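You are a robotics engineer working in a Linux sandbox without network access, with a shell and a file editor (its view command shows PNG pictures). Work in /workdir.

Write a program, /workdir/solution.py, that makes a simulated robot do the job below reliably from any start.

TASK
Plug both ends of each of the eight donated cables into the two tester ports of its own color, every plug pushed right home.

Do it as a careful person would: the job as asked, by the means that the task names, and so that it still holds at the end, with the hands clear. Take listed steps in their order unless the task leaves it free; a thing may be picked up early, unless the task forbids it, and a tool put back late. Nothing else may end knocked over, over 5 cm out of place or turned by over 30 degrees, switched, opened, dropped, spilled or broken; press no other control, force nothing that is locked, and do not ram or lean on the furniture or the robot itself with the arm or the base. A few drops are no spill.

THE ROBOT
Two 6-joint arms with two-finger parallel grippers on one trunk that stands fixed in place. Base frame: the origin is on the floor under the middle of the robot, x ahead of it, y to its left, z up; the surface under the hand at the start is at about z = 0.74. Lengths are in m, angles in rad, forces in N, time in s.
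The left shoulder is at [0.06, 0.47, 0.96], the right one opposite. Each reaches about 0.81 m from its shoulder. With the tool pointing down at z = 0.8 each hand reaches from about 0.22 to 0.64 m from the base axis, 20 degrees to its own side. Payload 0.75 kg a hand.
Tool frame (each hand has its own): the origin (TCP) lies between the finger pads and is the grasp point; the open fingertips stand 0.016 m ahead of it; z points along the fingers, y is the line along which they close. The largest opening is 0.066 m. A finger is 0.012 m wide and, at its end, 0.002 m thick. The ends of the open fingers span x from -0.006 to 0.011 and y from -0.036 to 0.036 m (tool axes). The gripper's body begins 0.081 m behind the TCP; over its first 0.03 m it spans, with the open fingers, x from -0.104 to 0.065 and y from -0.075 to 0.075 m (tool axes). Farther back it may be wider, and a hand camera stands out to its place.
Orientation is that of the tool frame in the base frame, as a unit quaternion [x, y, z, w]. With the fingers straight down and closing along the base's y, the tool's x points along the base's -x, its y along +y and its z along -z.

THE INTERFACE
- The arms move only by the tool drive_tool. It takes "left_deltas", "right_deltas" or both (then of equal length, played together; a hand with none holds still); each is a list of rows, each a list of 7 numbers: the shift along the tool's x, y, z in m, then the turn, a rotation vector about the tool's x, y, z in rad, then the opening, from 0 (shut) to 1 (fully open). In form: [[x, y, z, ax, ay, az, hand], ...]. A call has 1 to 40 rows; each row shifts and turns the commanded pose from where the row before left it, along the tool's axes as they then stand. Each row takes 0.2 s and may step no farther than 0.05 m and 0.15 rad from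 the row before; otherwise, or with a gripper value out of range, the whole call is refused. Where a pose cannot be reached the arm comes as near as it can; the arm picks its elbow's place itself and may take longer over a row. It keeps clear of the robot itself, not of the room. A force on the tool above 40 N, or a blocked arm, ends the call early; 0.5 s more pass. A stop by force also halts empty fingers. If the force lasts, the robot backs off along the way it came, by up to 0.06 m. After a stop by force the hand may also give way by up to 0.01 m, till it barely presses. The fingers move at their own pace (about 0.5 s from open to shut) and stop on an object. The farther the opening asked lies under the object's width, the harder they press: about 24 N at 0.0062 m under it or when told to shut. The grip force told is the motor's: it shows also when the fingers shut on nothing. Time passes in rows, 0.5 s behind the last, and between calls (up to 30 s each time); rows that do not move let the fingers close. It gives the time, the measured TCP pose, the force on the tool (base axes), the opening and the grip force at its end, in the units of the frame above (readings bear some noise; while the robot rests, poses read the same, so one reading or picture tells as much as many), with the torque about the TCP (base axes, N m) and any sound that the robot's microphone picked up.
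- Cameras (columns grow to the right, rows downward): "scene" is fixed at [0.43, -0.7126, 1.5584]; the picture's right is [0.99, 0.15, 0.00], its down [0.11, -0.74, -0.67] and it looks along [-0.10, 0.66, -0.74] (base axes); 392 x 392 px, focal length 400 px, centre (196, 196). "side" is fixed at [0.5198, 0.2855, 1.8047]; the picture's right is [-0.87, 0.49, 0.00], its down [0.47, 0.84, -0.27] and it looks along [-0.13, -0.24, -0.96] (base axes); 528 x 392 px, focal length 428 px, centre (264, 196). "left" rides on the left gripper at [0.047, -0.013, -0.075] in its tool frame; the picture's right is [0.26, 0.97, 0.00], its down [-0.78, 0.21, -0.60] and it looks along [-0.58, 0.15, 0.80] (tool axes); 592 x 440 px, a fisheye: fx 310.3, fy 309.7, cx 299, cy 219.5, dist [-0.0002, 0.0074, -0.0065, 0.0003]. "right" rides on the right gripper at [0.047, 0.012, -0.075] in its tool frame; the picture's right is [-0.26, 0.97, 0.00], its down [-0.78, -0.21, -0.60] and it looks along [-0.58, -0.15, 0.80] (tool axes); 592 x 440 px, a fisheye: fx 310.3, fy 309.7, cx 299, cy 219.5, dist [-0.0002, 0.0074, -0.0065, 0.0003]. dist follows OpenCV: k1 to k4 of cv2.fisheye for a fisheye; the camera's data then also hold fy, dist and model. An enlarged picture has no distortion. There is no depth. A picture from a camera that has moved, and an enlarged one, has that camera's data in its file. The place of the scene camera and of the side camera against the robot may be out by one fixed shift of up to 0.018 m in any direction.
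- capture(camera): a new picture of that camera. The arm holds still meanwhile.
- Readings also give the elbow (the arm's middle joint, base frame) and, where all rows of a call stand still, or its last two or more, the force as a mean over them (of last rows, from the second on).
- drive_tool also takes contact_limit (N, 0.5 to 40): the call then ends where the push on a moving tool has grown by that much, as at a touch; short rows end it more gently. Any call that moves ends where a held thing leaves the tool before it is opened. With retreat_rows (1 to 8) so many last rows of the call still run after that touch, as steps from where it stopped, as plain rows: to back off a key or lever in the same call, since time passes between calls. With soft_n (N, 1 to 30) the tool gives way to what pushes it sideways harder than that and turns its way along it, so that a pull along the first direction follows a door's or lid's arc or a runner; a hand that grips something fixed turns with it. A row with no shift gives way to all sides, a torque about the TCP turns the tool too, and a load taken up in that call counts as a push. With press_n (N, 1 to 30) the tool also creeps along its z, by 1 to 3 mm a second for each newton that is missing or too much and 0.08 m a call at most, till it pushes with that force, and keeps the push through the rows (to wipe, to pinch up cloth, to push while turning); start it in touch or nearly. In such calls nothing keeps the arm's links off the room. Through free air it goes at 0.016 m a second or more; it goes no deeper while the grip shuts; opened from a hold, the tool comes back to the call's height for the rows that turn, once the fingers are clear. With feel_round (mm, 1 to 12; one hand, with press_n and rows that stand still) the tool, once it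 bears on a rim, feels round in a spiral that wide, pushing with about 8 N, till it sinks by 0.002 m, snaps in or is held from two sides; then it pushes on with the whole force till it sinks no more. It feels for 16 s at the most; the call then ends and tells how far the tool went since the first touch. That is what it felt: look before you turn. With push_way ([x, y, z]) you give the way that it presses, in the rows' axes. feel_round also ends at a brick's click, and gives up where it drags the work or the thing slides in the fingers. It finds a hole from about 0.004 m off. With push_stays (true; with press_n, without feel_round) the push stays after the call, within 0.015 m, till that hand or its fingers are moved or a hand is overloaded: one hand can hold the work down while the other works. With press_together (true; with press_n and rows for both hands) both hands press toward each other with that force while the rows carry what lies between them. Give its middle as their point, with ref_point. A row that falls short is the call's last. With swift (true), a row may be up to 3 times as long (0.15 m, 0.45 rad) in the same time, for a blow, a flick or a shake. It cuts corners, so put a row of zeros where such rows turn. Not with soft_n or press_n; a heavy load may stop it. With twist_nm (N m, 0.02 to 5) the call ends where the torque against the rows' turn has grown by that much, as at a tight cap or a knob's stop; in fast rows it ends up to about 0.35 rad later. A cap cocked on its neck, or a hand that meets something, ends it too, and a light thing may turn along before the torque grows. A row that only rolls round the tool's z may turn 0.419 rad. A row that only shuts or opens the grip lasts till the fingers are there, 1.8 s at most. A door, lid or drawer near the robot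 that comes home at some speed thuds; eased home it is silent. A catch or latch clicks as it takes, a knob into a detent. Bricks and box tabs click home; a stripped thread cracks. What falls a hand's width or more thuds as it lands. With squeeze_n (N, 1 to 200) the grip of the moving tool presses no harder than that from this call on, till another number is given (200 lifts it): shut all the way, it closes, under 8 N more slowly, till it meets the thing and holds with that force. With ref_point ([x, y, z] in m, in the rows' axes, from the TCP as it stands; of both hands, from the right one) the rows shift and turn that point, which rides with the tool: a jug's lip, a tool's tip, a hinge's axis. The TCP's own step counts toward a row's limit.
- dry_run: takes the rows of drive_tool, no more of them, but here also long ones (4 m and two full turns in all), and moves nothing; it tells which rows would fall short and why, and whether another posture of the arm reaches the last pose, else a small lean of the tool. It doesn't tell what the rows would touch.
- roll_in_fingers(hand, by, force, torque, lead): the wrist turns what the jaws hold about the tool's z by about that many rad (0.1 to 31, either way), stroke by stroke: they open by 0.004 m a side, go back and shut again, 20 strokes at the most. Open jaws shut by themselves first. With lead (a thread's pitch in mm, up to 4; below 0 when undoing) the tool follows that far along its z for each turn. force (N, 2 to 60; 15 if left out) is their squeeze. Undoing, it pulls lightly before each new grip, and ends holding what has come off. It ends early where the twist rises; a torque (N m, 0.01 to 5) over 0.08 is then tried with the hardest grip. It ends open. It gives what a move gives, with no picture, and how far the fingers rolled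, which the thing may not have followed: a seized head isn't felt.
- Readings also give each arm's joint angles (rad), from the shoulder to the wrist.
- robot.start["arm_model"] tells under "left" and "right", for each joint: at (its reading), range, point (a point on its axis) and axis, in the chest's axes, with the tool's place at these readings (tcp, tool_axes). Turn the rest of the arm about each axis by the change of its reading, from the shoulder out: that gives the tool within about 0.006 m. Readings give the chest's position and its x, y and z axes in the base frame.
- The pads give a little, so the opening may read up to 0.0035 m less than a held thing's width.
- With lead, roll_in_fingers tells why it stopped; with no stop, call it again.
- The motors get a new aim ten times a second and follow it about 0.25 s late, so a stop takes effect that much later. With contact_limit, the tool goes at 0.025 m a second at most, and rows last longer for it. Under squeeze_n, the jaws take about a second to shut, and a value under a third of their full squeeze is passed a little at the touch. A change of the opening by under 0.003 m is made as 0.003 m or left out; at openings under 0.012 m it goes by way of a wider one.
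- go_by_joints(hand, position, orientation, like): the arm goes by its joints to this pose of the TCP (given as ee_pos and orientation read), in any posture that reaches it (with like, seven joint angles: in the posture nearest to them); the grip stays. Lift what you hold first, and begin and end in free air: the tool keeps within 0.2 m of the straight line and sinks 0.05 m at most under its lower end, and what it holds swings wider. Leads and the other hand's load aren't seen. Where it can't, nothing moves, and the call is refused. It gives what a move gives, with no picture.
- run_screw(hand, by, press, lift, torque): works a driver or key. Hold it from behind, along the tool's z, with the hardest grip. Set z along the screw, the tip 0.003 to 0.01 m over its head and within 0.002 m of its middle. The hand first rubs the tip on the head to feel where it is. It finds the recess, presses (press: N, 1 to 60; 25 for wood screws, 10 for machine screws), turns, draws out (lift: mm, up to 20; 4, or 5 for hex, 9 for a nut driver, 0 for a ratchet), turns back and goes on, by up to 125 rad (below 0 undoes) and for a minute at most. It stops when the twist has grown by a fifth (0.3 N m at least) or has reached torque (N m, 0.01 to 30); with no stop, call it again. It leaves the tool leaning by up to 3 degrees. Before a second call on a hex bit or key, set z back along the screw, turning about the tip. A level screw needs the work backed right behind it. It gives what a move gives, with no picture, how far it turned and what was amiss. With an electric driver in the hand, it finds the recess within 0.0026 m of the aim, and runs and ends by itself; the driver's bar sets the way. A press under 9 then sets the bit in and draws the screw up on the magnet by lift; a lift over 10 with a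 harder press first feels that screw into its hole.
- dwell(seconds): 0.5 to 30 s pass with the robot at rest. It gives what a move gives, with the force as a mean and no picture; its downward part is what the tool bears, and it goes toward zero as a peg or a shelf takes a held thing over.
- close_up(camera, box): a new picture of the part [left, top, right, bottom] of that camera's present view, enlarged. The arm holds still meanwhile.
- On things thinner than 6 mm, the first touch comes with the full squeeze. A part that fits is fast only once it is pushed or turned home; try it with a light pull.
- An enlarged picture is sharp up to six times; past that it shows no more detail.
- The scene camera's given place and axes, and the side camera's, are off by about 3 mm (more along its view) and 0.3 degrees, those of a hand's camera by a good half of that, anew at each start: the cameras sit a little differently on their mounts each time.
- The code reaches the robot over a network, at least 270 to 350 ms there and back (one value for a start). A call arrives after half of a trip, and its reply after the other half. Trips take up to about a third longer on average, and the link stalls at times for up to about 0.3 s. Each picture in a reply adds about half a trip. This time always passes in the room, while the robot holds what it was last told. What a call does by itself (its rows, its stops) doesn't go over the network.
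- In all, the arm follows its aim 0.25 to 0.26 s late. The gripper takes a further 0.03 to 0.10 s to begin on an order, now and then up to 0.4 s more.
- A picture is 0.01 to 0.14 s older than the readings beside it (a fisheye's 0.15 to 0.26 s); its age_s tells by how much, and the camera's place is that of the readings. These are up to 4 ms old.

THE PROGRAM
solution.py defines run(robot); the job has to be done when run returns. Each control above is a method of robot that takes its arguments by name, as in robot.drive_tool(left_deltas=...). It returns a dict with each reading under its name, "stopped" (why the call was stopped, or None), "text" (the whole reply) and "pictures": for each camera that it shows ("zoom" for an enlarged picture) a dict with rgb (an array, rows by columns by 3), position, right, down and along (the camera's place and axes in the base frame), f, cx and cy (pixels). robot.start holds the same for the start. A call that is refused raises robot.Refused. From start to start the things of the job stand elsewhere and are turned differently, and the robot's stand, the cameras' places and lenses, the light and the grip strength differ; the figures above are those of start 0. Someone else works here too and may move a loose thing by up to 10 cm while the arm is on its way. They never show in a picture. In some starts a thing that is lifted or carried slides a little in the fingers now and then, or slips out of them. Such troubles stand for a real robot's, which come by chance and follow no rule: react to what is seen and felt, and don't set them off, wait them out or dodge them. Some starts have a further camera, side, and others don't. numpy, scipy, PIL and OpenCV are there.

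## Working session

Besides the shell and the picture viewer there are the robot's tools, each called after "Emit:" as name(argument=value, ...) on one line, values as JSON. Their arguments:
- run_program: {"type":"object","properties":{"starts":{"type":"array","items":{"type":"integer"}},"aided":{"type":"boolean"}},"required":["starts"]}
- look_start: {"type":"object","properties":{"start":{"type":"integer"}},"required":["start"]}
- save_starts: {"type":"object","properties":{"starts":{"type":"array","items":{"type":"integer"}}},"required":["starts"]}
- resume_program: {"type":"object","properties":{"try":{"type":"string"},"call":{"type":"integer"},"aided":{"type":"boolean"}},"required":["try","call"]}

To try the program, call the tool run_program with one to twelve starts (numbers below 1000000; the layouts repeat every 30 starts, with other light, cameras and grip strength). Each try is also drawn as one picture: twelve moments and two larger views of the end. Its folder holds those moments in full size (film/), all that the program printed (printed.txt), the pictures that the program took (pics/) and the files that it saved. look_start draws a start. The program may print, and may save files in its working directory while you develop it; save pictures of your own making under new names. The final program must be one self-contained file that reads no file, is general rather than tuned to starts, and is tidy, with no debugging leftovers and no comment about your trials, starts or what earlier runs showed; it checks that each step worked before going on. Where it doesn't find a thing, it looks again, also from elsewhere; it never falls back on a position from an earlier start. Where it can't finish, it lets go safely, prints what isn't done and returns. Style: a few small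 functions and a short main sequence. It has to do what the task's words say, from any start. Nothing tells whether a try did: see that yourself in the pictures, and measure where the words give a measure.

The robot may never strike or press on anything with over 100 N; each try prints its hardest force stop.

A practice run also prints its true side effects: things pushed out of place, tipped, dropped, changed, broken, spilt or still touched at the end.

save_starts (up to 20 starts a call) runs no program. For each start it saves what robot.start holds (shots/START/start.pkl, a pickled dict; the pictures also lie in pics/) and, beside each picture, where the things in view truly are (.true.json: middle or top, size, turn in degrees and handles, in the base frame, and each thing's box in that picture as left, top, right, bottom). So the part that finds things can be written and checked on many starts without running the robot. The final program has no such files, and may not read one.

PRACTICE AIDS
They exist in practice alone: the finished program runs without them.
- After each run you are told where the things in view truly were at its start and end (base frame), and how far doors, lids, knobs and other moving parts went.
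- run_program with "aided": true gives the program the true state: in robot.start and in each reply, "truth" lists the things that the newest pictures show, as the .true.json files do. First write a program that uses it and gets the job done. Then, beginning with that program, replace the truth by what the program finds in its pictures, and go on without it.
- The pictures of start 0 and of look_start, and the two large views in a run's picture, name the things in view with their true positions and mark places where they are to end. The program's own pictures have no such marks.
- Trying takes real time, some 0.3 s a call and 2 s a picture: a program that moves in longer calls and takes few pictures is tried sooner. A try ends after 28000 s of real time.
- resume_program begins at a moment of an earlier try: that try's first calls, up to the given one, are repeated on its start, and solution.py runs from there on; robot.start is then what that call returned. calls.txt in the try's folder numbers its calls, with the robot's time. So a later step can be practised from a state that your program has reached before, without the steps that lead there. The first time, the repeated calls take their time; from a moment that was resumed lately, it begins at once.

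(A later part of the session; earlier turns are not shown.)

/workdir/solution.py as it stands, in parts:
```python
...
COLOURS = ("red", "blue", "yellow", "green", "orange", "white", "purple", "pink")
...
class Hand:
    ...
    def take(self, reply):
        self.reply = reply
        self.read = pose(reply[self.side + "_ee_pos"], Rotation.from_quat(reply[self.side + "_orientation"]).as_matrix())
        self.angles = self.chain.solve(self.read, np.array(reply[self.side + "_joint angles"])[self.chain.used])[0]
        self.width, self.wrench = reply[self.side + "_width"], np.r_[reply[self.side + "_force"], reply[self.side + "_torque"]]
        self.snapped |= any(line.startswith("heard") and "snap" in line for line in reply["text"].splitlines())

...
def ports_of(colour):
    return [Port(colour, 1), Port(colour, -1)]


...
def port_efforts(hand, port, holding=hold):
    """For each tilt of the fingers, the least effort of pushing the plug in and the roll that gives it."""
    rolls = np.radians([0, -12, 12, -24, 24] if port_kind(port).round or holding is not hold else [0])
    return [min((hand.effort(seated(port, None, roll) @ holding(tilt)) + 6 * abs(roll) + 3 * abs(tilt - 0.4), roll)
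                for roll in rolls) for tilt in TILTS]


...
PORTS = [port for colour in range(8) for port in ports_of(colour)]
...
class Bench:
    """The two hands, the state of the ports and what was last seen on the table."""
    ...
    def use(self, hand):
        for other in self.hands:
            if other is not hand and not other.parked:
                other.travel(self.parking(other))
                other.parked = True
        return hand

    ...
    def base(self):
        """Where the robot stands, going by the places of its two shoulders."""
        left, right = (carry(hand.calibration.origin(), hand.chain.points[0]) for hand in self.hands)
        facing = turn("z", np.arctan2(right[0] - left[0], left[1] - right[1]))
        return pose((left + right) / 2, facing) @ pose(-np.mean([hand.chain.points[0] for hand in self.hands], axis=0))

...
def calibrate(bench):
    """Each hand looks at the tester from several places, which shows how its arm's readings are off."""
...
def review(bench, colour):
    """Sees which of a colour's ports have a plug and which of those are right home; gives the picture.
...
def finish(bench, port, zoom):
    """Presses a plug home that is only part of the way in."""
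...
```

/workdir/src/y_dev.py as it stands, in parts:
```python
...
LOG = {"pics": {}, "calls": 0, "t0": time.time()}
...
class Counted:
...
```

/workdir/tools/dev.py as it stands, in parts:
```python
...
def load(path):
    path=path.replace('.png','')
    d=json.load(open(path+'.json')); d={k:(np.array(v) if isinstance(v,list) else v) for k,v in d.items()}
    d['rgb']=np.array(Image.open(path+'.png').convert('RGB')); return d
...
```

View /workdir/v/ends_037a.png

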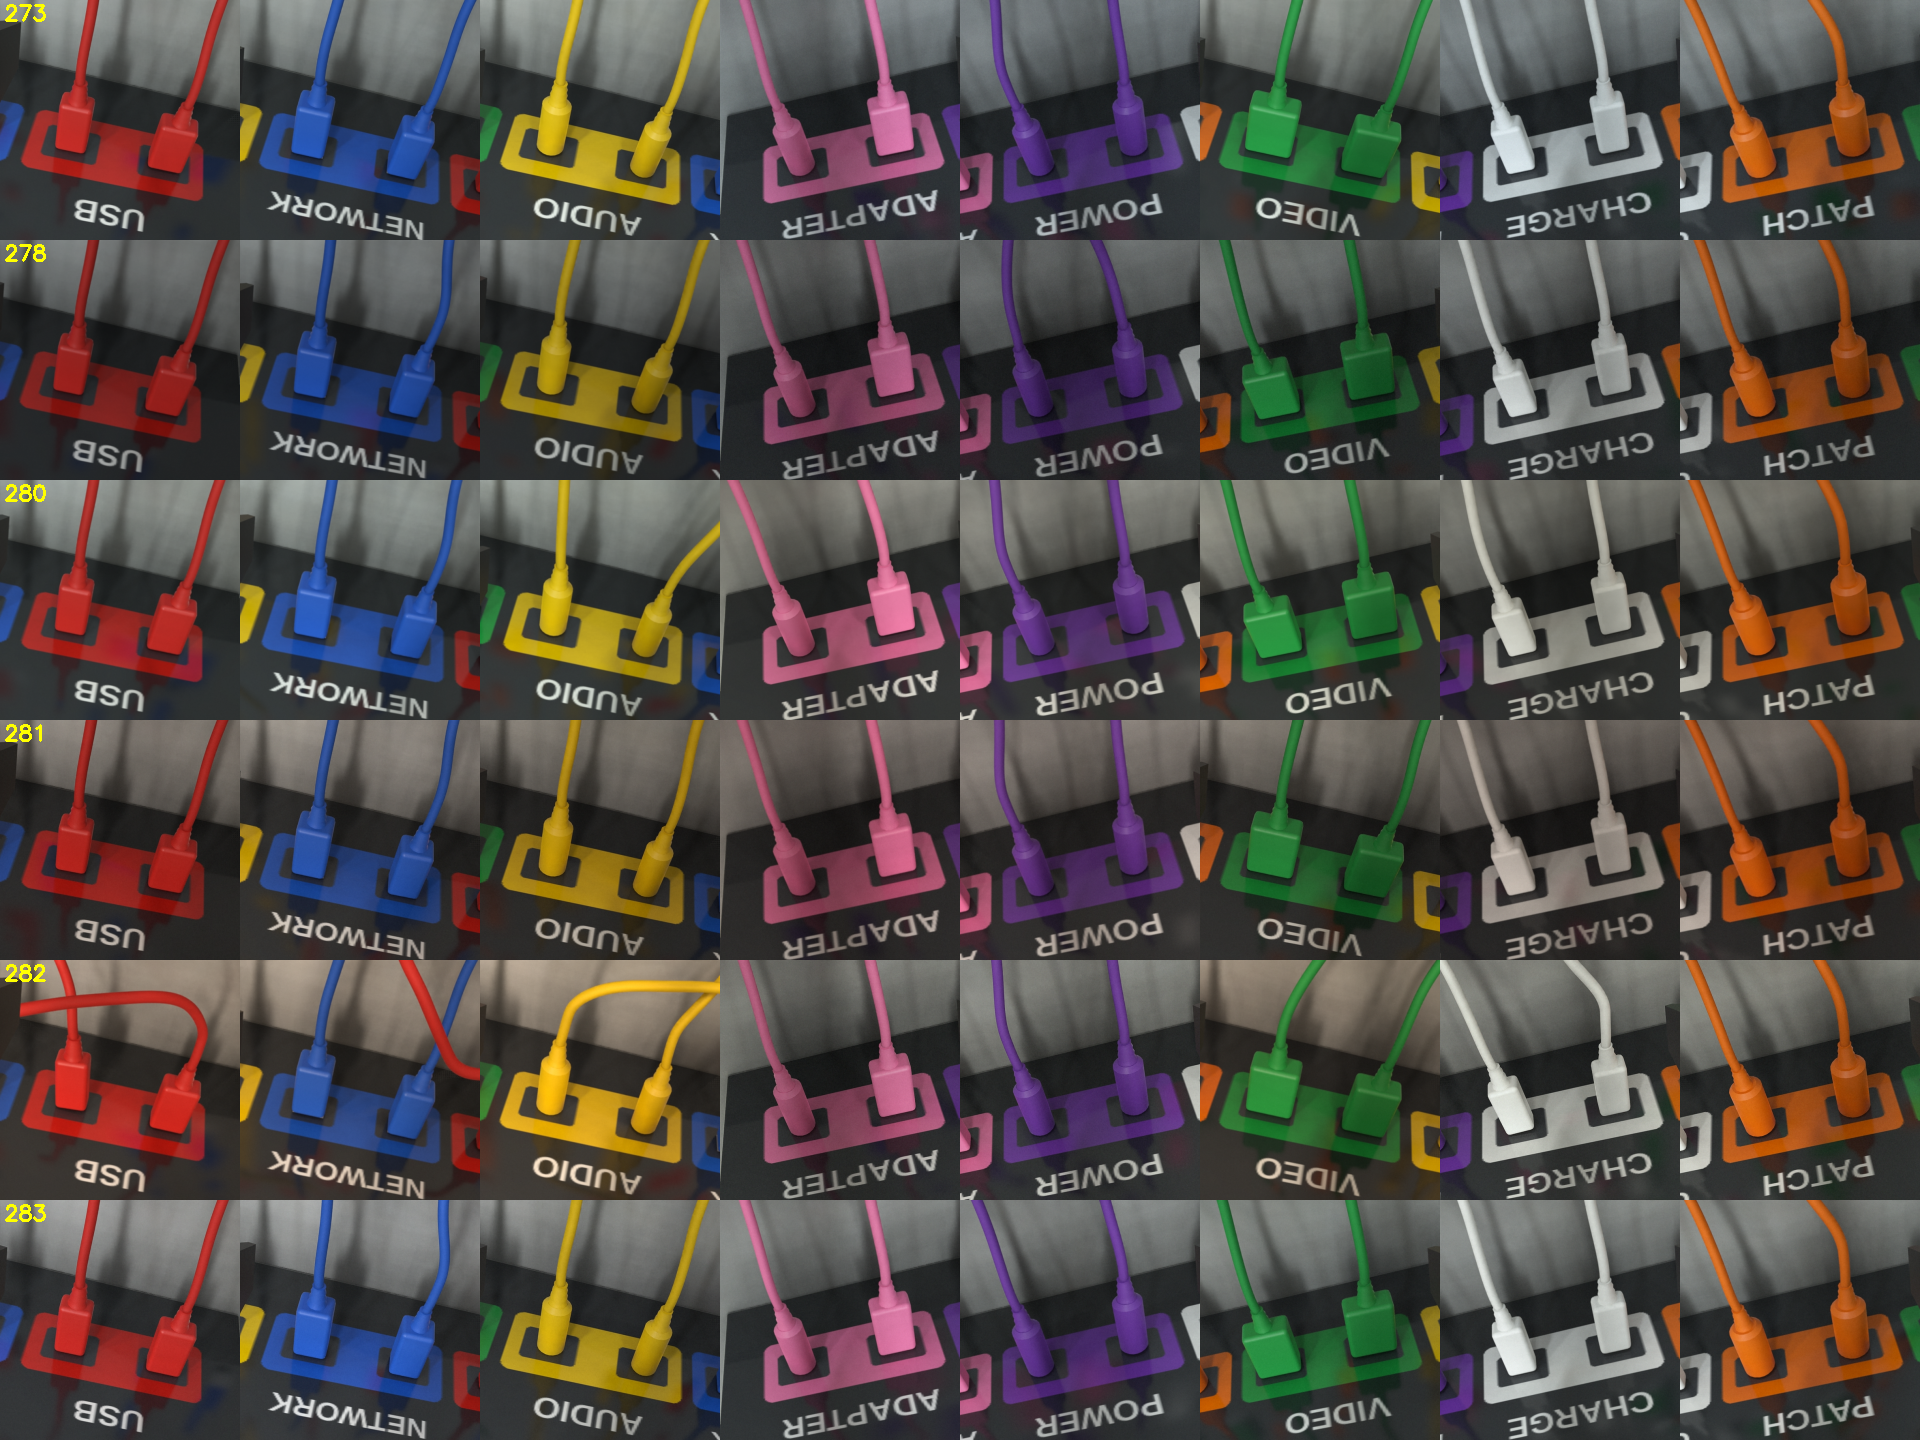

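View /workdir/v/ends_037b.png

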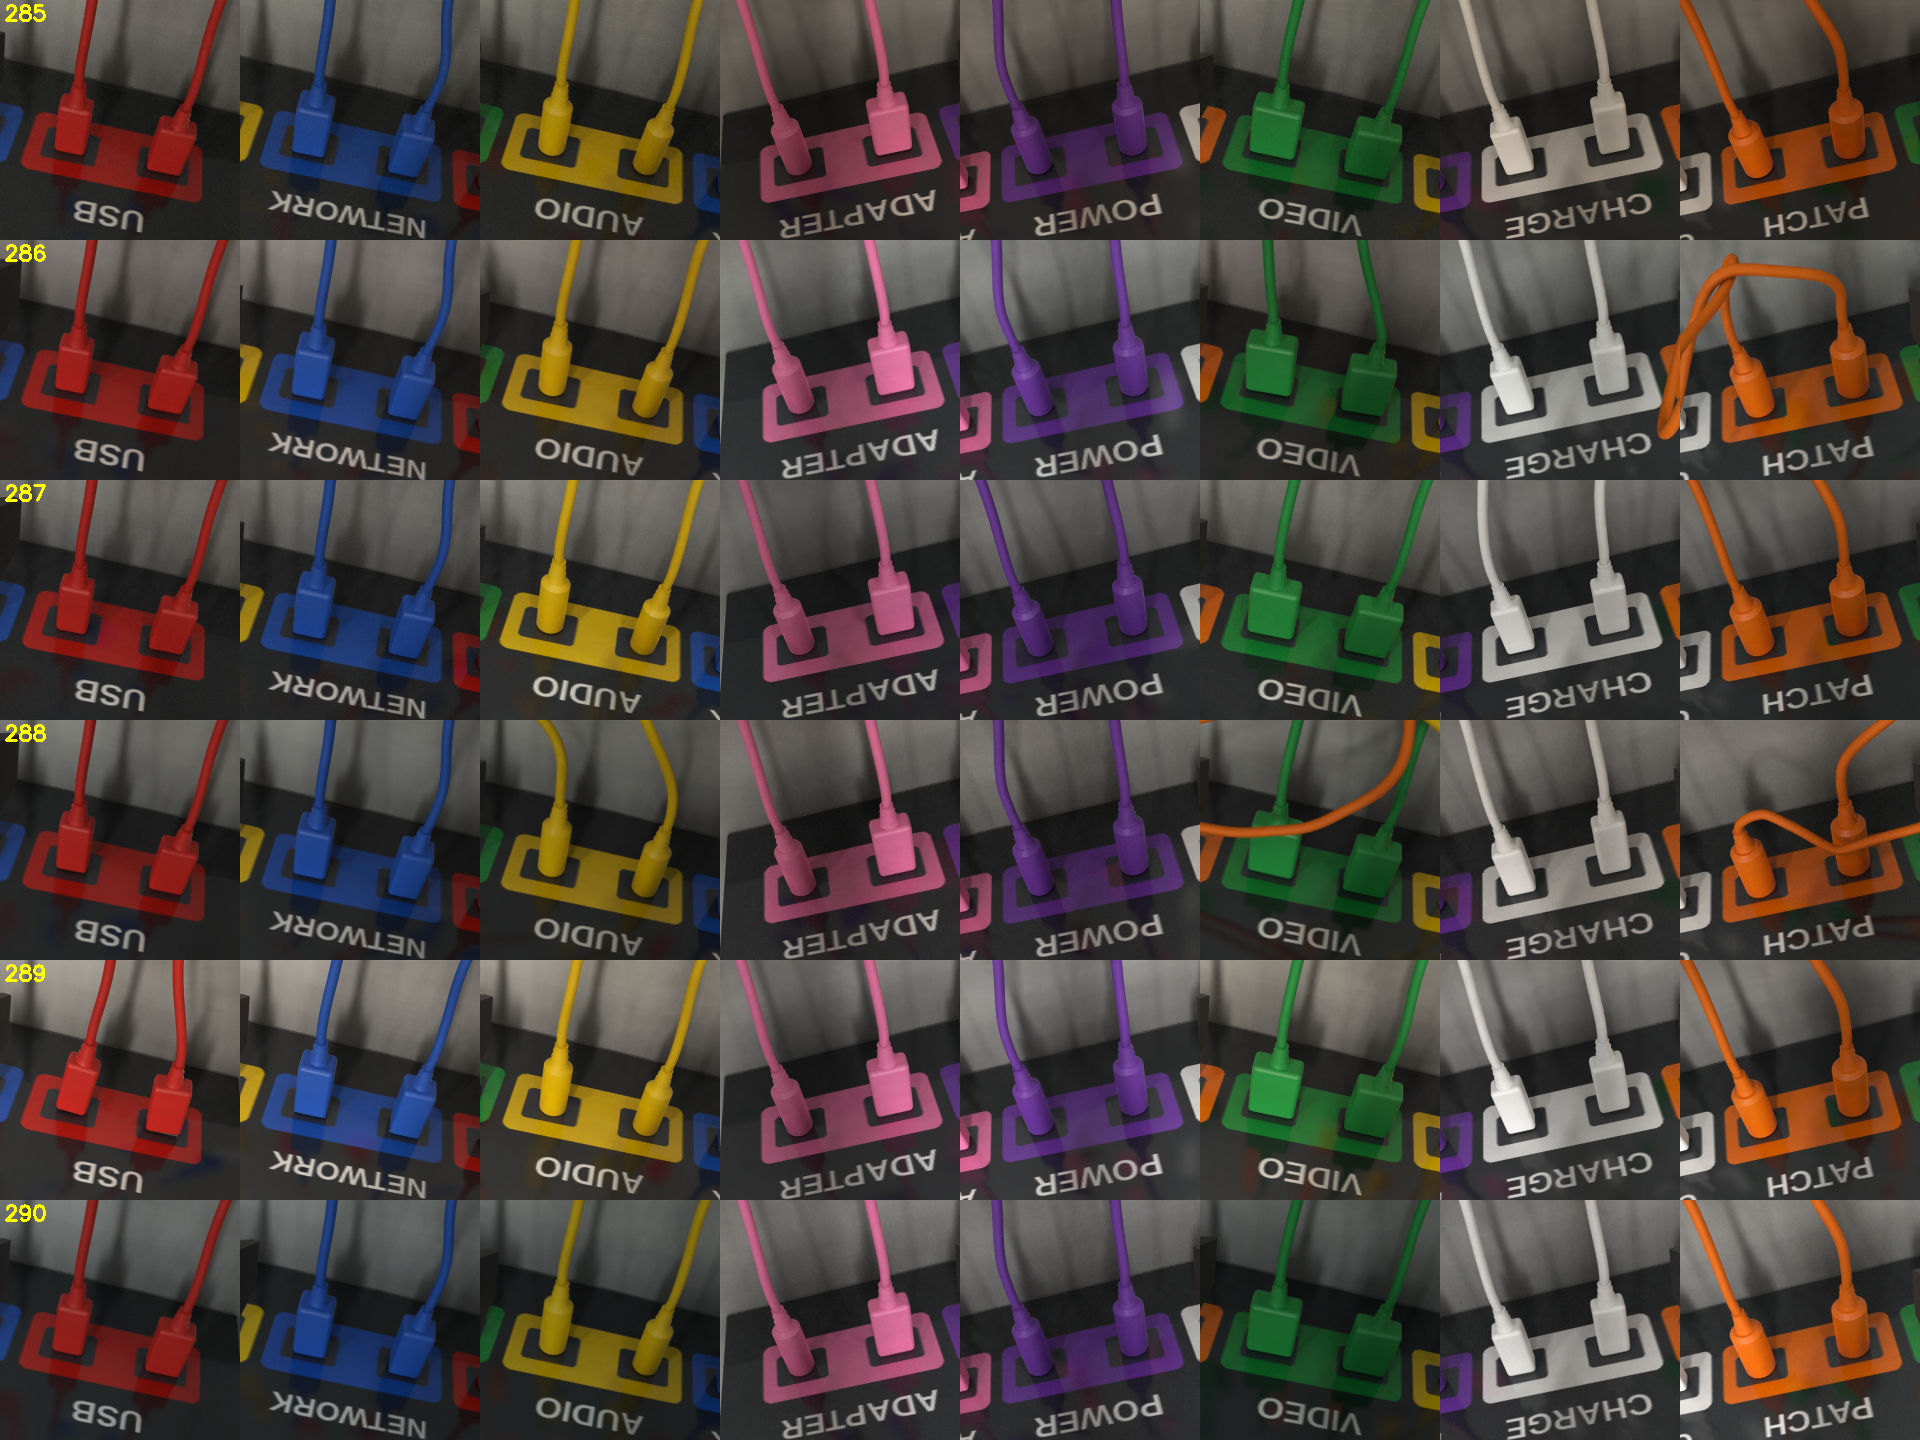

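```bash
cd /workdir && cat src/y_dev.py && cat tools/go.sh tools/build.sh && grep -n '#DEV' src/*.py | cut -c1-220 && tail -5 runs/037_start289/calls.txt
```

```text
# DEV
import pickle, time, sys, traceback
np.set_printoptions(precision=2, suppress=True, linewidth=200)
LOG = {"pics": {}, "calls": 0, "t0": time.time()}


def fmt(T):
    return np.round(np.r_[T[:3, 3] * 1000, np.degrees(Rotation.from_matrix(T[:3, :3]).as_euler("xyz"))], 1)


def mark(bench):
    robots = [h.robot for h in bench.hands]
    for h in bench.hands:
        h.robot = None
    tables, bench.tables = bench.tables, []
    views = [h.view for h in bench.hands]
    import copy
    for h in bench.hands:
        h.view = copy.copy(h.view); h.view.rgb = None; h.reply = {k: v for k, v in h.reply.items() if k != "pictures"}
    state = pickle.dumps(bench)
    for h, v in zip(bench.hands, views):
        h.view = v
    bench.tables = tables
    for h, r in zip(bench.hands, robots):
        h.robot = r
    import zlib
    open("state_%d.z" % LOG["calls"], "wb").write(zlib.compress(state, 1))
    pickle.dump(LOG, open("log.pkl", "wb"))
    return "call %d real %d" % (LOG["calls"], time.time() - LOG["t0"])


class Counted:
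    def __init__(self, robot):
        self.robot, self.start, self.Refused = robot, robot.start, robot.Refused

    def __getattr__(self, name):
        def call(**kw):
            LOG["calls"] += 1
            return getattr(self.robot, name)(**kw)
        return call


def logged(method):
    def wrapped(hand, *args):
        view = method(hand, *args)
        LOG["pics"][LOG["calls"]] = dict(pose=view.pose, tool=hand.pose, gains=view.gains, side=hand.side, kind=method.__name__, args=args)
        return view
    return wrapped


def draw(kind, *wheres):
    LOG["pics"][max(LOG["pics"])]["draw"] = [(kind, w, c) for w, c in zip(wheres[::-1], ((0, 255, 255), (255, 0, 255)))]


_drive = Hand.drive


def drive(hand, steps, **options):
    before = hand.angles
    out = _drive(hand, steps, **options)
    import re
    for line in hand.reply["text"].splitlines():
        key = re.sub(r"[-\d.,\[\] ]+", " ", line)[:150]
        LOG.setdefault("texts", {}).setdefault(key, []).append(LOG["calls"])
    LOG.setdefault("drives", []).append(dict(call=LOG["calls"], side=hand.side, before=before, aim=hand.chain.solve(hand.aim, hand.angles)[0],
        angles=hand.angles, wrench=hand.wrench, held=hand.held, plug=hand.plug, snapped=hand.snapped, options=options, rows=len(steps), t=hand.reply["time_s"], real=time.time(), pose=hand.pose, width=hand.width, stopped=out))
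    return out


Hand.drive = drive
Hand.look, Hand.look_at = logged(Hand.look), logged(Hand.look_at)
_run = run


def run(robot):
    globals().update(ORDER=LOG.get("order", ORDER), ROUNDS=LOG.get("rounds", ROUNDS))
    try:
        _run(Counted(robot))
    finally:
        print("cpu %d" % time.process_time())
        print((" " * 100 + "\n") * 40)
        pickle.dump(LOG, open("log.pkl", "wb"))


def resume(robot):
    """DEV: goes on from a saved state."""
    import zlib, io, sys
    class U(pickle.Unpickler):
        def find_class(self, module, name):
            return super().find_class(__name__ if module.startswith("core") else module, name)
    robot = Counted(robot)
    bench = U(io.BytesIO(zlib.decompress(open(LOG["resume"], "rb").read()))).load()
    LOG["calls"] = int(LOG["resume"].split("_")[-1][:-2])
    bench.jams = []
    bench.presses = getattr(bench, "presses", Counter())
    bench.begun = getattr(bench, "begun", set()) - set(LOG["order"])
    for hand in bench.hands:
        hand.robot, hand.filled = robot, bench.filled
        hand.base, hand.tipping = bench.base(), -0.85
        if True:
            hand.efforts = {port: port_efforts(hand, port) for port in PORTS}
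    try:
        for colour in LOG["order"]:
            if colour not in bench.begun or LOG.get("again"):
                plug_cable(bench, colour)
        survives(bench, Bench.use, None)
        for port in PORTS:
            if port not in bench.home and port.colour in LOG["order"]:
                print(f"Not done: the {COLOURS[port.colour]} plug in the {'left' if port.side > 0 else 'right'} port isn't home.")
    finally:
        print("cpu %d" % time.process_time())
        print((" " * 100 + "\n") * 40)
        pickle.dump(LOG, open("log.pkl", "wb"))
#!/bin/bash
# freeze the present build and point solution.py at it; extra lines from $1
cd /workdir; bash tools/build.sh; python3 -c "import core" || exit 1
n=core_$(date +%d%H%M%S); cp core.py frozen/$n.py
printf "import sys; sys.path[:0]=['/workdir/frozen']\nfrom $n import *\n$1\n" > solution.py; cat solution.py
#!/bin/bash
cd /workdir; cat src/[a-y]_*.py > core.py
src/d_hand.py:174:        print("   even path", np.round(start, 2), np.round(goal, 2))  #DEV
src/d_hand.py:184:        if self.misses(targets[-1]) > 0.008:  #DEV
src/d_hand.py:185:            print("   missed by %.0f" % (1000 * self.misses(targets[-1])), LOG["calls"], self.reply["text"].split("time_s")[0][:300])  #DEV
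src/f_act.py:33:    print("  fits", np.round([f[1] for f in fits], 2))  #DEV
src/f_act.py:52:    print("  standing", fmt(seen.where), "share %.2f" % share)  #DEV
src/f_act.py:84:    print("  inspect", seen.kind.name, fmt(seen.where), "share %.2f" % share)  #DEV
src/f_act.py:85:    draw(seen.kind, seen.where)  #DEV
src/f_act.py:108:    draw(hand.plug.kind, expected, where)  #DEV
src/f_act.py:109:    print("  measure", fmt(inverse(expected) @ where), "share %.2f" % share)  #DEV
src/f_act.py:126:    print("  port", port.side, fmt(inverse(seated(port)) @ where), "share %.2f" % share)  #DEV
src/f_act.py:154:    print("  at grip", fmt(inverse(tool) @ hand.pose), hand.reply["stopped"])  #DEV
src/f_act.py:158:    print("  width %.1f of %.1f" % (1000 * hand.width, 1000 * plug.kind.width), "along", 1000 * along, "gaps", 1000 * finger_gaps(table, plug, along))  #DEV
src/f_act.py:233:        print("   near", np.round(1000 * (tip_offset(hand, port) - aside), 1))  #DEV
src/f_act.py:246:    trace = ""  #DEV
src/f_act.py:252:            print("  push" + trace, "SNAP" if hand.snapped else "no", "STOPPED", hand.reply["stopped"])  #DEV
src/f_act.py:255:        trace += " %.1f,%.1f,%.1f@%d/%d%s" % (*(1000 * tip_offset(hand, port)), force, np.linalg.norm(hand.wrench[:3]), "w" * bool(sideways.any()))  #DEV
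src/f_act.py:264:    print("  push" + trace, "SNAP" if hand.snapped else "no")  #DEV
src/f_act.py:297:    print("  shove", np.round(1000 * tip_offset(hand, port), 1), np.round(hand.wrench[:3]), "SNAP" if hand.snapped else "no", stopped)  #DEV
src/f_act.py:312:    draw(port_kind(port), where)  #DEV
src/f_act.py:313:    print("  askew", fmt(inverse(seated(port)) @ where), np.round(1000 * tip_of(where, port), 1), "share %.2f" % share)  #DEV
src/f_act.py:320:    print("  press width %.1f" % (1000 * hand.width), "tilt %d" % np.degrees(tilt), fmt(inverse(tool) @ hand.pose))  #DEV
src/g_job.py:86:    print(" survey", count + 1, *["%s(%d %d %d)" % (COLOURS[p.colour][:3], *(1000 * p.where[:2, 3]), np.degrees(heading(p.where))) for p in sorted(bench.plugs, key=lambda p: p.colour) if abs(p.where[1, 3]
src/g_job.py:140:                print("  to", fmt(place)[[0, 1, 5]], hand.side, "tilt %d skew %d" % (np.degrees(tilt), np.degrees(skew)))  #DEV
src/g_job.py:178:    print("  insert", port, hand.side, "effort %.0f tilt %d roll %d" % (effort, np.degrees(tilt), np.degrees(roll)))  #DEV
src/g_job.py:228:    print(" unhook from", COLOURS[lane])  #DEV
src/g_job.py:249:            print(" wait for", COLOURS[other.colour])  #DEV
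src/g_job.py:255:        print(" clear", COLOURS[plug.colour])  #DEV
src/g_job.py:260:        print(" spread")  #DEV
src/g_job.py:307:                print("  recover", sys.exc_info()[1])  #DEV
src/g_job.py:317:        print("  MIRAGE")  #DEV
src/g_job.py:320:        print("  SETBACK", "the fingers met something" if isinstance(reason, Jam) else reason, "" if isinstance(reason, Setback) else traceback.format_exc())  #DEV
src/g_job.py:329:    print(COLOURS[colour], "t=%d" % max(h.reply["time_s"] for h in bench.hands), mark(bench))  #DEV
932 1588.9 s close_up
933 1591.3 s drive_tool
934 1591.7 s capture
935 1592.3 s close_up
936 1597.2 s drive_tool
```

Emit:
save_starts(starts=[289,282,286])

```text
shots/289: start.pkl, pics/000_scene.true.json, pics/000_right.true.json, pics/000_left.true.json, pics/000_side.true.json
shots/282: start.pkl, pics/000_scene.true.json, pics/000_right.true.json, pics/000_left.true.json, pics/000_side.true.json
shots/286: start.pkl, pics/000_scene.true.json, pics/000_right.true.json, pics/000_left.true.json, pics/000_side.true.json
```

```bash
cd /workdir && cp solution.py frozen/final_037.py && cat >> src/y_dev.py <<'EOF'


def probe(robot):
    """DEV: after a finished job, presses some plugs again and listens for a snap."""
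    robot = Counted(robot)
    robot.start = pickle.load(open("/workdir/shots/%d/start.pkl" % LOG["start"], "rb"))
    bench = Bench(robot)
    reply = robot.dwell(seconds=0.5)
    for hand in bench.hands:
        hand.take(reply)
        hand.aim = hand.read
    calibrate(bench)
    for hand in bench.hands:
        hand.base = bench.base()
        hand.efforts = {port: port_efforts(hand, port) for port in PORTS}
    bench.filled.update(PORTS)

    def truth(colour):
        for thing in robot.capture(camera="scene").get("truth", []):
            if "plug" in str(thing) and (colour is None or COLOURS[colour] in str(thing)):
                print("   truth", str(thing)[:200])

    truth(None)
    for colour in LOG["colours"]:
        for port in ports_of(colour):
            zoom = review(bench, colour)
            finish(bench, port, zoom)
            print("PRESSED", COLOURS[colour], port.side, "snap heard:", port in bench.snapped)
        review(bench, colour)
        bench.use(None)
        truth(colour)
    print((" " * 100 + "\n") * 40)
    pickle.dump(LOG, open("log.pkl", "wb"))
EOF
bash tools/go.sh "LOG['start']=289; LOG['colours']=(0,1); run=probe"
```

```text
import sys; sys.path[:0]=['/workdir/frozen']
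from core_01134022 import *
LOG['start']=289; LOG['colours']=(0,1); run=probe
```

Emit:
resume_program(try="037_start289", call=936, aided=true)

```text
start 289: the program ran to its end; ended at 1832 s after 147 calls; force stops 6, the hardest at 43 N; side effects: none; picture: runs/039_start289/film.png
truly, at the start (base frame, m): red cable middle [0.355, 0.244, 0.743]; red plug middle [0.456, 0.267, 0.745], turned -90.0 degrees; red plug middle [0.45, 0.222, 0.745], turned -90.0 degrees; blue cable middle [0.397, 0.343, 0.743]; blue plug middle [0.461, 0.416, 0.747], turned -54.0 degrees; blue plug middle [0.492, 0.383, 0.747], turned -54.0 degrees; yellow cable middle [0.343, 0.158, 0.743]; yellow plug middle [0.441, 0.184, 0.746], turned -87.0 degrees; yellow plug middle [0.438, 0.139, 0.746], turned -87.0 degrees; green cable middle [0.393, -0.05, 0.743]; green plug middle [0.474, 0.005, 0.746], turned -69.0 degrees; green plug middle [0.494, -0.035, 0.746], turned -69.0 degrees; orange cable middle [0.374, 0.063, 0.743]; orange plug middle [0.48, 0.097, 0.747], turned -83.0 degrees; orange plug middle [0.479, 0.052, 0.747], turned -83.0 degrees; white cable middle [0.329, -0.095, 0.744]
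truly, at the end (base frame, m): red cable middle [0.437, 0.331, 0.773]; red plug middle [0.53, 0.368, 0.792], turned -90.0 degrees; red plug middle [0.529, 0.323, 0.792], turned -90.0 degrees; blue cable middle [0.437, 0.259, 0.771]; blue plug middle [0.532, 0.278, 0.792], turned -90.0 degrees; blue plug middle [0.532, 0.232, 0.791], turned -90.0 degrees; yellow cable middle [0.438, 0.164, 0.775]; yellow plug middle [0.533, 0.188, 0.792], turned -90.0 degrees; yellow plug middle [0.533, 0.143, 0.792], turned -90.0 degrees; green cable middle [0.435, 0.076, 0.772]; green plug middle [0.53, 0.098, 0.792], turned -90.0 degrees; green plug middle [0.53, 0.053, 0.792], turned -90.0 degrees; orange cable middle [0.438, -0.026, 0.771]; orange plug middle [0.54, 0.008, 0.792], turned -91.0 degrees; orange plug middle [0.54, -0.038, 0.792], turned -90.0 degrees; white cable middle [0.438, -0.104, 0.774]
```

```bash
cd /workdir && cat solution.py && grep -v '^ *$' runs/039_start289/printed.txt | cut -c1-330
```

```text
import sys; sys.path[:0]=['/workdir/frozen']
from core_01134022 import *
LOG['start']=289; LOG['colours']=(0,1); run=probe
   truth {'name': 'red plug', 'centre': [0.529, 0.366, 0.792], 'size': [0.017, 0.011, 0.047], 'yaw': -85.0, 'tilt': 91, 'foot_top_z': [0.786, 0.798]}
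   truth {'name': 'red plug', 'centre': [0.528, 0.324, 0.791], 'size': [0.014, 0.01, 0.044], 'yaw': -95.0, 'tilt': 93, 'foot_top_z': [0.784, 0.797]}
   truth {'name': 'blue plug', 'centre': [0.532, 0.278, 0.792], 'size': [0.015, 0.014, 0.051], 'yaw': -91.0, 'tilt': 91, 'foot_top_z': [0.784, 0.799]}
   truth {'name': 'blue plug', 'centre': [0.532, 0.232, 0.791], 'size': [0.015, 0.014, 0.051], 'yaw': -90.0, 'tilt': 92, 'foot_top_z': [0.784, 0.799]}
   truth {'name': 'yellow plug', 'centre': [0.533, 0.188, 0.792], 'size': [0.012, 0.012, 0.052], 'yaw': -90.0, 'tilt': 90, 'foot_top_z': [0.785, 0.799]}
   truth {'name': 'yellow plug', 'centre': [0.533, 0.143, 0.792], 'size': [0.012, 0.012, 0.052], 'yaw': -90.0, 'tilt': 90, 'foot_top_z': [0.784, 0.8]}
   truth {'name': 'green plug', 'centre': [0.53, 0.098, 0.792], 'size': [0.021, 0.012, 0.047], 'yaw': -90.0, 'tilt': 91, 'foot_top_z': [0.785, 0.798]}
   truth {'name': 'green plug', 'centre': [0.53, 0.053, 0.792], 'size': [0.021, 0.012, 0.047], 'yaw': -90.0, 'tilt': 90, 'foot_top_z': [0.786, 0.798]}
   truth {'name': 'orange plug', 'centre': [0.54, 0.008, 0.792], 'size': [0.015, 0.015, 0.068], 'yaw': -91.0, 'tilt': 90, 'foot_top_z': [0.781, 0.802]}
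   truth {'name': 'orange plug', 'centre': [0.54, -0.038, 0.792], 'size': [0.015, 0.015, 0.068], 'yaw': -90.0, 'tilt': 90, 'foot_top_z': [0.783, 0.801]}
  port 1 [-1.  -1.1 -0.4 -0.  -1.   4.8] share 0.33
  port -1 [-0.7  1.9 -0.9  0.  -3.2 -6.2] share 0.31
  askew [-2.  -1.3  0.2  0.4  0.7  5.2] [ 6.9  0.7 -0.1] share 0.34
  press width 5.5 tilt 20 [ 0.4  1.4  0.6 -0.2  0.6 -0.1]
  push 7.0,-1.4,-1.0@0/7 7.2,-1.1,-1.5@2/9 7.3,-1.1,-1.7@4/14 8.6,-0.3,-1.0@6/12 8.7,-0.3,-0.9@6/15 8.7,-0.2,-1.1@8/21 8.8,-0.2,-1.1@10/21 8.9,-0.2,-1.2@12/23 9.9,-0.0,-0.8@15/27 10.7,-0.5,-0.4@15/26 11.3,-0.7,-0.2@16/34 11.5,-0.7,-0.2@18/34 no STOPPED stopped in row 3 (left hand): the force on the tool passed its limit at 40 N 
  shove [11.3 -0.3 -0.6] [ 1. -0.  4.] no stopped in row 4 (left hand): the force on the tool passed its limit at 43 N (the readings are from after the stop); the commanded pose is now the measured one
PRESSED red 1 snap heard: False
  port 1 [ 0.2  0.5 -0.1 -0.  -0.6  0.5] share 0.30
  port -1 [-0.7  1.8 -0.9  0.  -3.  -5.8] share 0.37
  askew [-0.2  1.7 -1.1 -0.3 -3.8 -5.9] [ 5.6 -0.3  0.3] share 0.31
  press width 4.1 tilt 20 [ 0.3 -1.7  0.3 -0.1  0.1  0.1]
  push 5.7,0.9,-2.5@0/8 5.8,0.9,-2.4@2/10 6.3,0.3,-1.9@4/9 6.4,0.1,-2.0@5/15 6.5,-0.1,-1.9@7/14 6.9,-0.4,-1.7@9/17 7.2,-0.5,-1.8@11/19 7.3,-0.3,-2.1@13/20 7.6,-0.4,-2.1@15/22 7.7,-0.5,-2.3@17/25 7.9,-0.4,-2.3@19/28 7.9,-0.7,-2.3@21/28 8.3,-0.8,-2.3@23/33 8.2,-0.8,-2.5@25/35 no STOPPED stopped in row 3 (left hand): the force on t
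  shove [ 7.6 -0.4 -3.2] [ 0.  0. -0.] no stopped in row 5 (left hand): the force on the tool passed its limit at 40 N (the readings are from after the stop); the commanded pose is now the measured one
PRESSED red -1 snap heard: False
  port 1 [ 0.2  0.5 -0.  -0.  -0.6 -0.1] share 0.29
  port -1 [ 0.6  0.3  0.1 -0.  -0.1 -0.9] share 0.33
   truth {'name': 'red plug', 'centre': [0.53, 0.368, 0.792], 'size': [0.017, 0.011, 0.047], 'yaw': -90.0, 'tilt': 91, 'foot_top_z': [0.785, 0.798]}
   truth {'name': 'red plug', 'centre': [0.529, 0.323, 0.792], 'size': [0.014, 0.01, 0.044], 'yaw': -90.0, 'tilt': 89, 'foot_top_z': [0.787, 0.798]}
  port 1 [ 0.3  0.5 -0.3  0.  -0.8 -1.5] share 0.28
  port -1 [-0.2  0.3 -0.3 -0.  -1.6 -0.8] share 0.38
  askew [-0.1  0.5 -0.1  0.4 -0.4 -0.9] [12.9  0.1  0.1] share 0.31
  press width 5.3 tilt 20 [ 0.1 -0.5  0.6  0.1  0.4 -0.2]
  push 13.0,0.3,-1.2@0/8 13.0,0.2,-1.4@2/10 13.1,-0.0,-1.5@4/12 13.2,-0.5,-1.4@6/12 13.3,-0.7,-1.5@8/15 13.3,-0.7,-1.5@10/20 13.4,-0.8,-1.5@12/18 14.4,-0.8,-1.1@14/18 14.7,-1.0,-0.9@15/26 15.0,-0.8,-0.7@17/26 15.1,-0.9,-0.7@19/27 15.2,-1.2,-0.8@21/37 no
  shove [14.9 -0.7 -1.2] [ 0. -1.  3.] no stopped in row 5 (left hand): the force on the tool passed its limit at 40 N (the readings are from after the stop); the commanded pose is now the measured one
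PRESSED blue 1 snap heard: False
  port 1 [ 0.3  0.3 -0.1  0.  -0.5 -0.4] share 0.28
  port -1 [-0.1  0.3 -0.4 -0.  -1.5 -0. ] share 0.31
  askew [-0.8  0.3  0.2 -0.2  0.6 -0.3] [12.2  0.1 -0.1] share 0.32
  press width 5.5 tilt 25 [-0.3  0.7 -0.1 -0.1  0.1  0.1]
  push 12.5,0.3,-0.2@0/15 12.5,-0.4,-0.6@1/15 12.7,-0.7,-0.7@4/16 12.8,-0.8,-0.8@6/13 12.9,-0.9,-0.8@8/17 13.2,-1.3,-0.4@10/16 13.3,-1.5,-0.5@12/20 13.5,-1.3,-0.7@14/24 13.8,-0.8,-0.4@16/27 13.9,-0.8,-0.4@18/27 14.1,-0.9,-0.3@20/27 14.2,-1.4,-0.4@22/37 no
  shove [14.  -0.8 -0.4] [-1.  1.  3.] no stopped in row 5 (left hand): the force on the tool passed its limit at 41 N (the readings are from after the stop); the commanded pose is now the measured one
PRESSED blue -1 snap heard: False
  port 1 [ 0.3  0.3 -0.  -0.  -0.2 -1.4] share 0.28
  port -1 [-0.2  0.2 -0.3 -0.  -1.6 -0.8] share 0.38
   truth {'name': 'blue plug', 'centre': [0.532, 0.278, 0.792], 'size': [0.015, 0.014, 0.051], 'yaw': -90.0, 'tilt': 91, 'foot_top_z': [0.785, 0.799]}
   truth {'name': 'blue plug', 'centre': [0.532, 0.232, 0.791], 'size': [0.015, 0.014, 0.051], 'yaw': -90.0, 'tilt': 92, 'foot_top_z': [0.784, 0.799]}
```

```bash
cd /workdir && cp frozen/final_037.py solution.py && cat > /tmp/t30.py <<'EOF'
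import glob, re, numpy as np
# last review of each colour in the dev runs
allv=[]
for d in sorted(glob.glob('/workdir/runs/03[346]_*')):
    col=None; hist={}
    for line in open(d+'/printed.txt'):
        m=re.match(r'(\w+) t=(\d+)',line)
        if m: col=m.group(1); t=int(m.group(2))
        m=re.match(r'  port (-?1) \[(.*)\] share (.*)',line)
        if m:
            v=np.array(m.group(2).split(),float); hist.setdefault((col,int(m.group(1))),[]).append((t,v,float(m.group(3))))
    for k,h in hist.items():
        t,v,s=h[-1]; allv.append((k[0],*v,s))
        if (abs(v[5])>2.5 or abs(v[4])>3.5 or v[0]<-0.8) and s>0.14:
            print(d[-12:],k,' | '.join('t%d x%.1f p%.1f y%.1f s%.2f'%(t,v[0],v[4],v[5],s) for t,v,s in h[-3:]))
for c in 'red blue yellow green orange white purple pink'.split():
    a=np.array([v[1:] for v in allv if v[0]==c and v[-1]>0.14])
    print(c,len(a),'x',np.percentile(a[:,0],[1,5,50,95]).round(1),'pitch',np.percentile(a[:,4],[1,5,50,95,99]).round(1),'yaw',np.percentile(a[:,5],[1,5,50,95,99]).round(1))
EOF
python3 /tmp/t30.py
```

```text
033_start117 ('red', 1) t1484 x-0.7 p-2.0 y4.5 s0.33 | t1536 x-0.4 p-2.0 y4.3 s0.33 | t1568 x-0.5 p-2.1 y4.3 s0.31
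033_start126 ('white', -1) t1493 x-1.5 p-0.1 y-0.3 s0.00 | t1588 x0.1 p-3.9 y0.1 s0.32 | t1819 x0.3 p-4.1 y-0.4 s0.32
/033_start69 ('green', 1) t1038 x-1.1 p-1.2 y-1.2 s0.33 | t1939 x-0.6 p-1.6 y4.1 s0.33
/033_start96 ('white', 1) t1303 x0.1 p-1.5 y-1.5 s0.29 | t1383 x0.2 p-1.0 y-2.5 s0.32 | t1729 x0.5 p-0.8 y-4.3 s0.32
/033_start96 ('orange', -1) t1699 x-0.8 p-1.2 y-0.6 s0.24 | t1733 x-1.1 p-1.1 y-0.7 s0.24
034_start102 ('orange', 1) t1679 x-1.3 p-1.0 y-0.6 s0.31 | t1721 x-1.5 p-0.9 y-0.6 s0.31
034_start128 ('red', -1) t232 x-0.2 p-4.7 y-0.4 s0.31 | t1425 x0.1 p-4.4 y-0.2 s0.29
034_start129 ('red', -1) t187 x-0.0 p-3.5 y-0.1 s0.29 | t1491 x0.4 p-3.6 y-0.2 s0.30
034_start129 ('white', 1) t1230 x-0.0 p-0.4 y1.4 s0.33 | t1522 x-0.3 p-1.5 y-6.1 s0.31
034_start136 ('green', -1) t1094 x-0.2 p-0.2 y-0.2 s0.38 | t1553 x0.0 p-1.9 y4.3 s0.32
034_start156 ('white', -1) t1487 x-0.7 p-2.9 y-1.8 s0.32 | t1688 x-0.3 p-3.1 y-3.6 s0.32
034_start164 ('yellow', -1) t366 x-0.8 p-1.1 y-0.7 s0.27 | t1457 x-0.9 p-1.4 y-0.3 s0.27
034_start186 ('pink', 1) t746 x-1.0 p-0.4 y-1.4 s0.31 | t1506 x-1.1 p-0.4 y-1.2 s0.31
036_start189 ('white', 1) t1175 x-0.2 p-2.2 y-2.5 s0.32 | t1469 x-0.1 p-2.4 y-3.3 s0.32
036_start210 ('yellow', -1) t412 x-0.8 p-1.1 y-0.4 s0.27 | t1418 x-0.9 p-0.9 y-0.2 s0.28
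036_start216 ('orange', 1) t1622 x-0.7 p-0.9 y-0.6 s0.30 | t1657 x-1.0 p-0.7 y-0.5 s0.30
036_start224 ('red', 1) t254 x-1.0 p-0.8 y-0.5 s0.30 | t1624 x-1.0 p-0.7 y-0.8 s0.30
036_start254 ('white', 1) t408 x-0.0 p-1.7 y-2.5 s0.32 | t1742 x0.1 p-2.4 y-3.1 s0.32
red 72 x [-0.9 -0.5  0.3  0.9] pitch [-3.8 -2.9 -1.2 -0.2  0.1] yaw [-1.7 -0.8 -0.2  0.5  2.2]
blue 72 x [-0.7 -0.4  0.5  0.9] pitch [-1.9 -1.6 -0.9 -0.2  0.2] yaw [-1.9 -1.6 -0.1  0.7  1.3]
yellow 72 x [-0.9 -0.7  0.3  0.8] pitch [-1.9 -1.8 -1.1 -0.7 -0.7] yaw [-1.5 -1.2 -0.8  0.2  0.3]
green 72 x [-0.5 -0.   0.5  0.8] pitch [-2.6 -2.  -1.1 -0.2  0.4] yaw [-1.4 -0.8 -0.1  0.7  4.2]
orange 72 x [-1.2 -0.8  0.1  0.8] pitch [-1.2 -1.2 -0.9 -0.3 -0.1] yaw [-1.6 -1.3 -0.2  0.4  0.5]
white 70 x [-0.4 -0.3  0.3  0.7] pitch [-3.4 -3.  -1.6 -0.4  0.1] yaw [-4.9 -3.2 -0.5  1.4  2.1]
purple 72 x [-0.7 -0.6  0.4  0.8] pitch [-3.1 -2.9 -1.9 -0.4  0.7] yaw [-1.3 -0.9 -0.3  0.7  1.2]
pink 72 x [-0.9 -0.6  0.3  0.8] pitch [-2.7 -2.4 -1.2  0.   0.2] yaw [-0.9 -0.7 -0.1  0.5  1. ]
```

```bash
cd /workdir && python3 - <<'EOF'
import glob, cv2, numpy as np
rows=[]
for d,n in (('037_start289',12),('037_start282',12)):
    z=sorted(glob.glob('runs/'+d+'/pics/*zoom*.png'), key=lambda p:int(p.split('/')[-1].split('_')[0]))
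    print(d,len(z),[p.split('/')[-1][:3] for p in z])
    ims=[]
    for p in z[:16]:
        im=cv2.resize(cv2.imread(p),(220,220),interpolation=cv2.INTER_AREA); cv2.putText(im,p.split('/')[-1][:3],(4,20),0,0.6,(0,255,255),2); ims.append(im)
    rows+= [np.hstack(ims[:8]),np.hstack(ims[8:])]
cv2.imwrite('v/a.png',np.vstack(rows))
EOF
```

```text
037_start289 76 ['038', '059', '067', '071', '102', '111', '114', '143', '151', '169', '176', '180', '214', '221', '225', '256', '263', '271', '274', '309', '317', '320', '350', '358', '375', '382', '385', '411', '414', '441', '449', '452', '482', '489', '496', '499', '527', '530', '557', '564', '568', '593', '602', '617', '633', '648', '656', '659', '691', '696', '699', '726', '734', '741', '744', '779', '785', '788', '812', '819', '826', '829', '881', '887', '890', '938', '942', '972', '976', '979', '982', '986', '989', '993', '997', '100']
037_start282 78 ['038', '059', '067', '071', '111', '118', '121', '145', '153', '173', '180', '183', '224', '231', '234', '267', '275', '292', '310', '327', '333', '336', '370', '377', '380', '409', '420', '437', '454', '473', '481', '484', '517', '520', '541', '548', '551', '577', '584', '591', '594', '626', '632', '635', '665', '673', '689', '709', '715', '719', '749', '757', '760', '789', '803', '820', '827', '831', '866', '874', '877', '909', '918', '933', '940', '943', '984', '990', '993', '103', '104', '104', '104', '105', '105', '105', '106', '106']
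```

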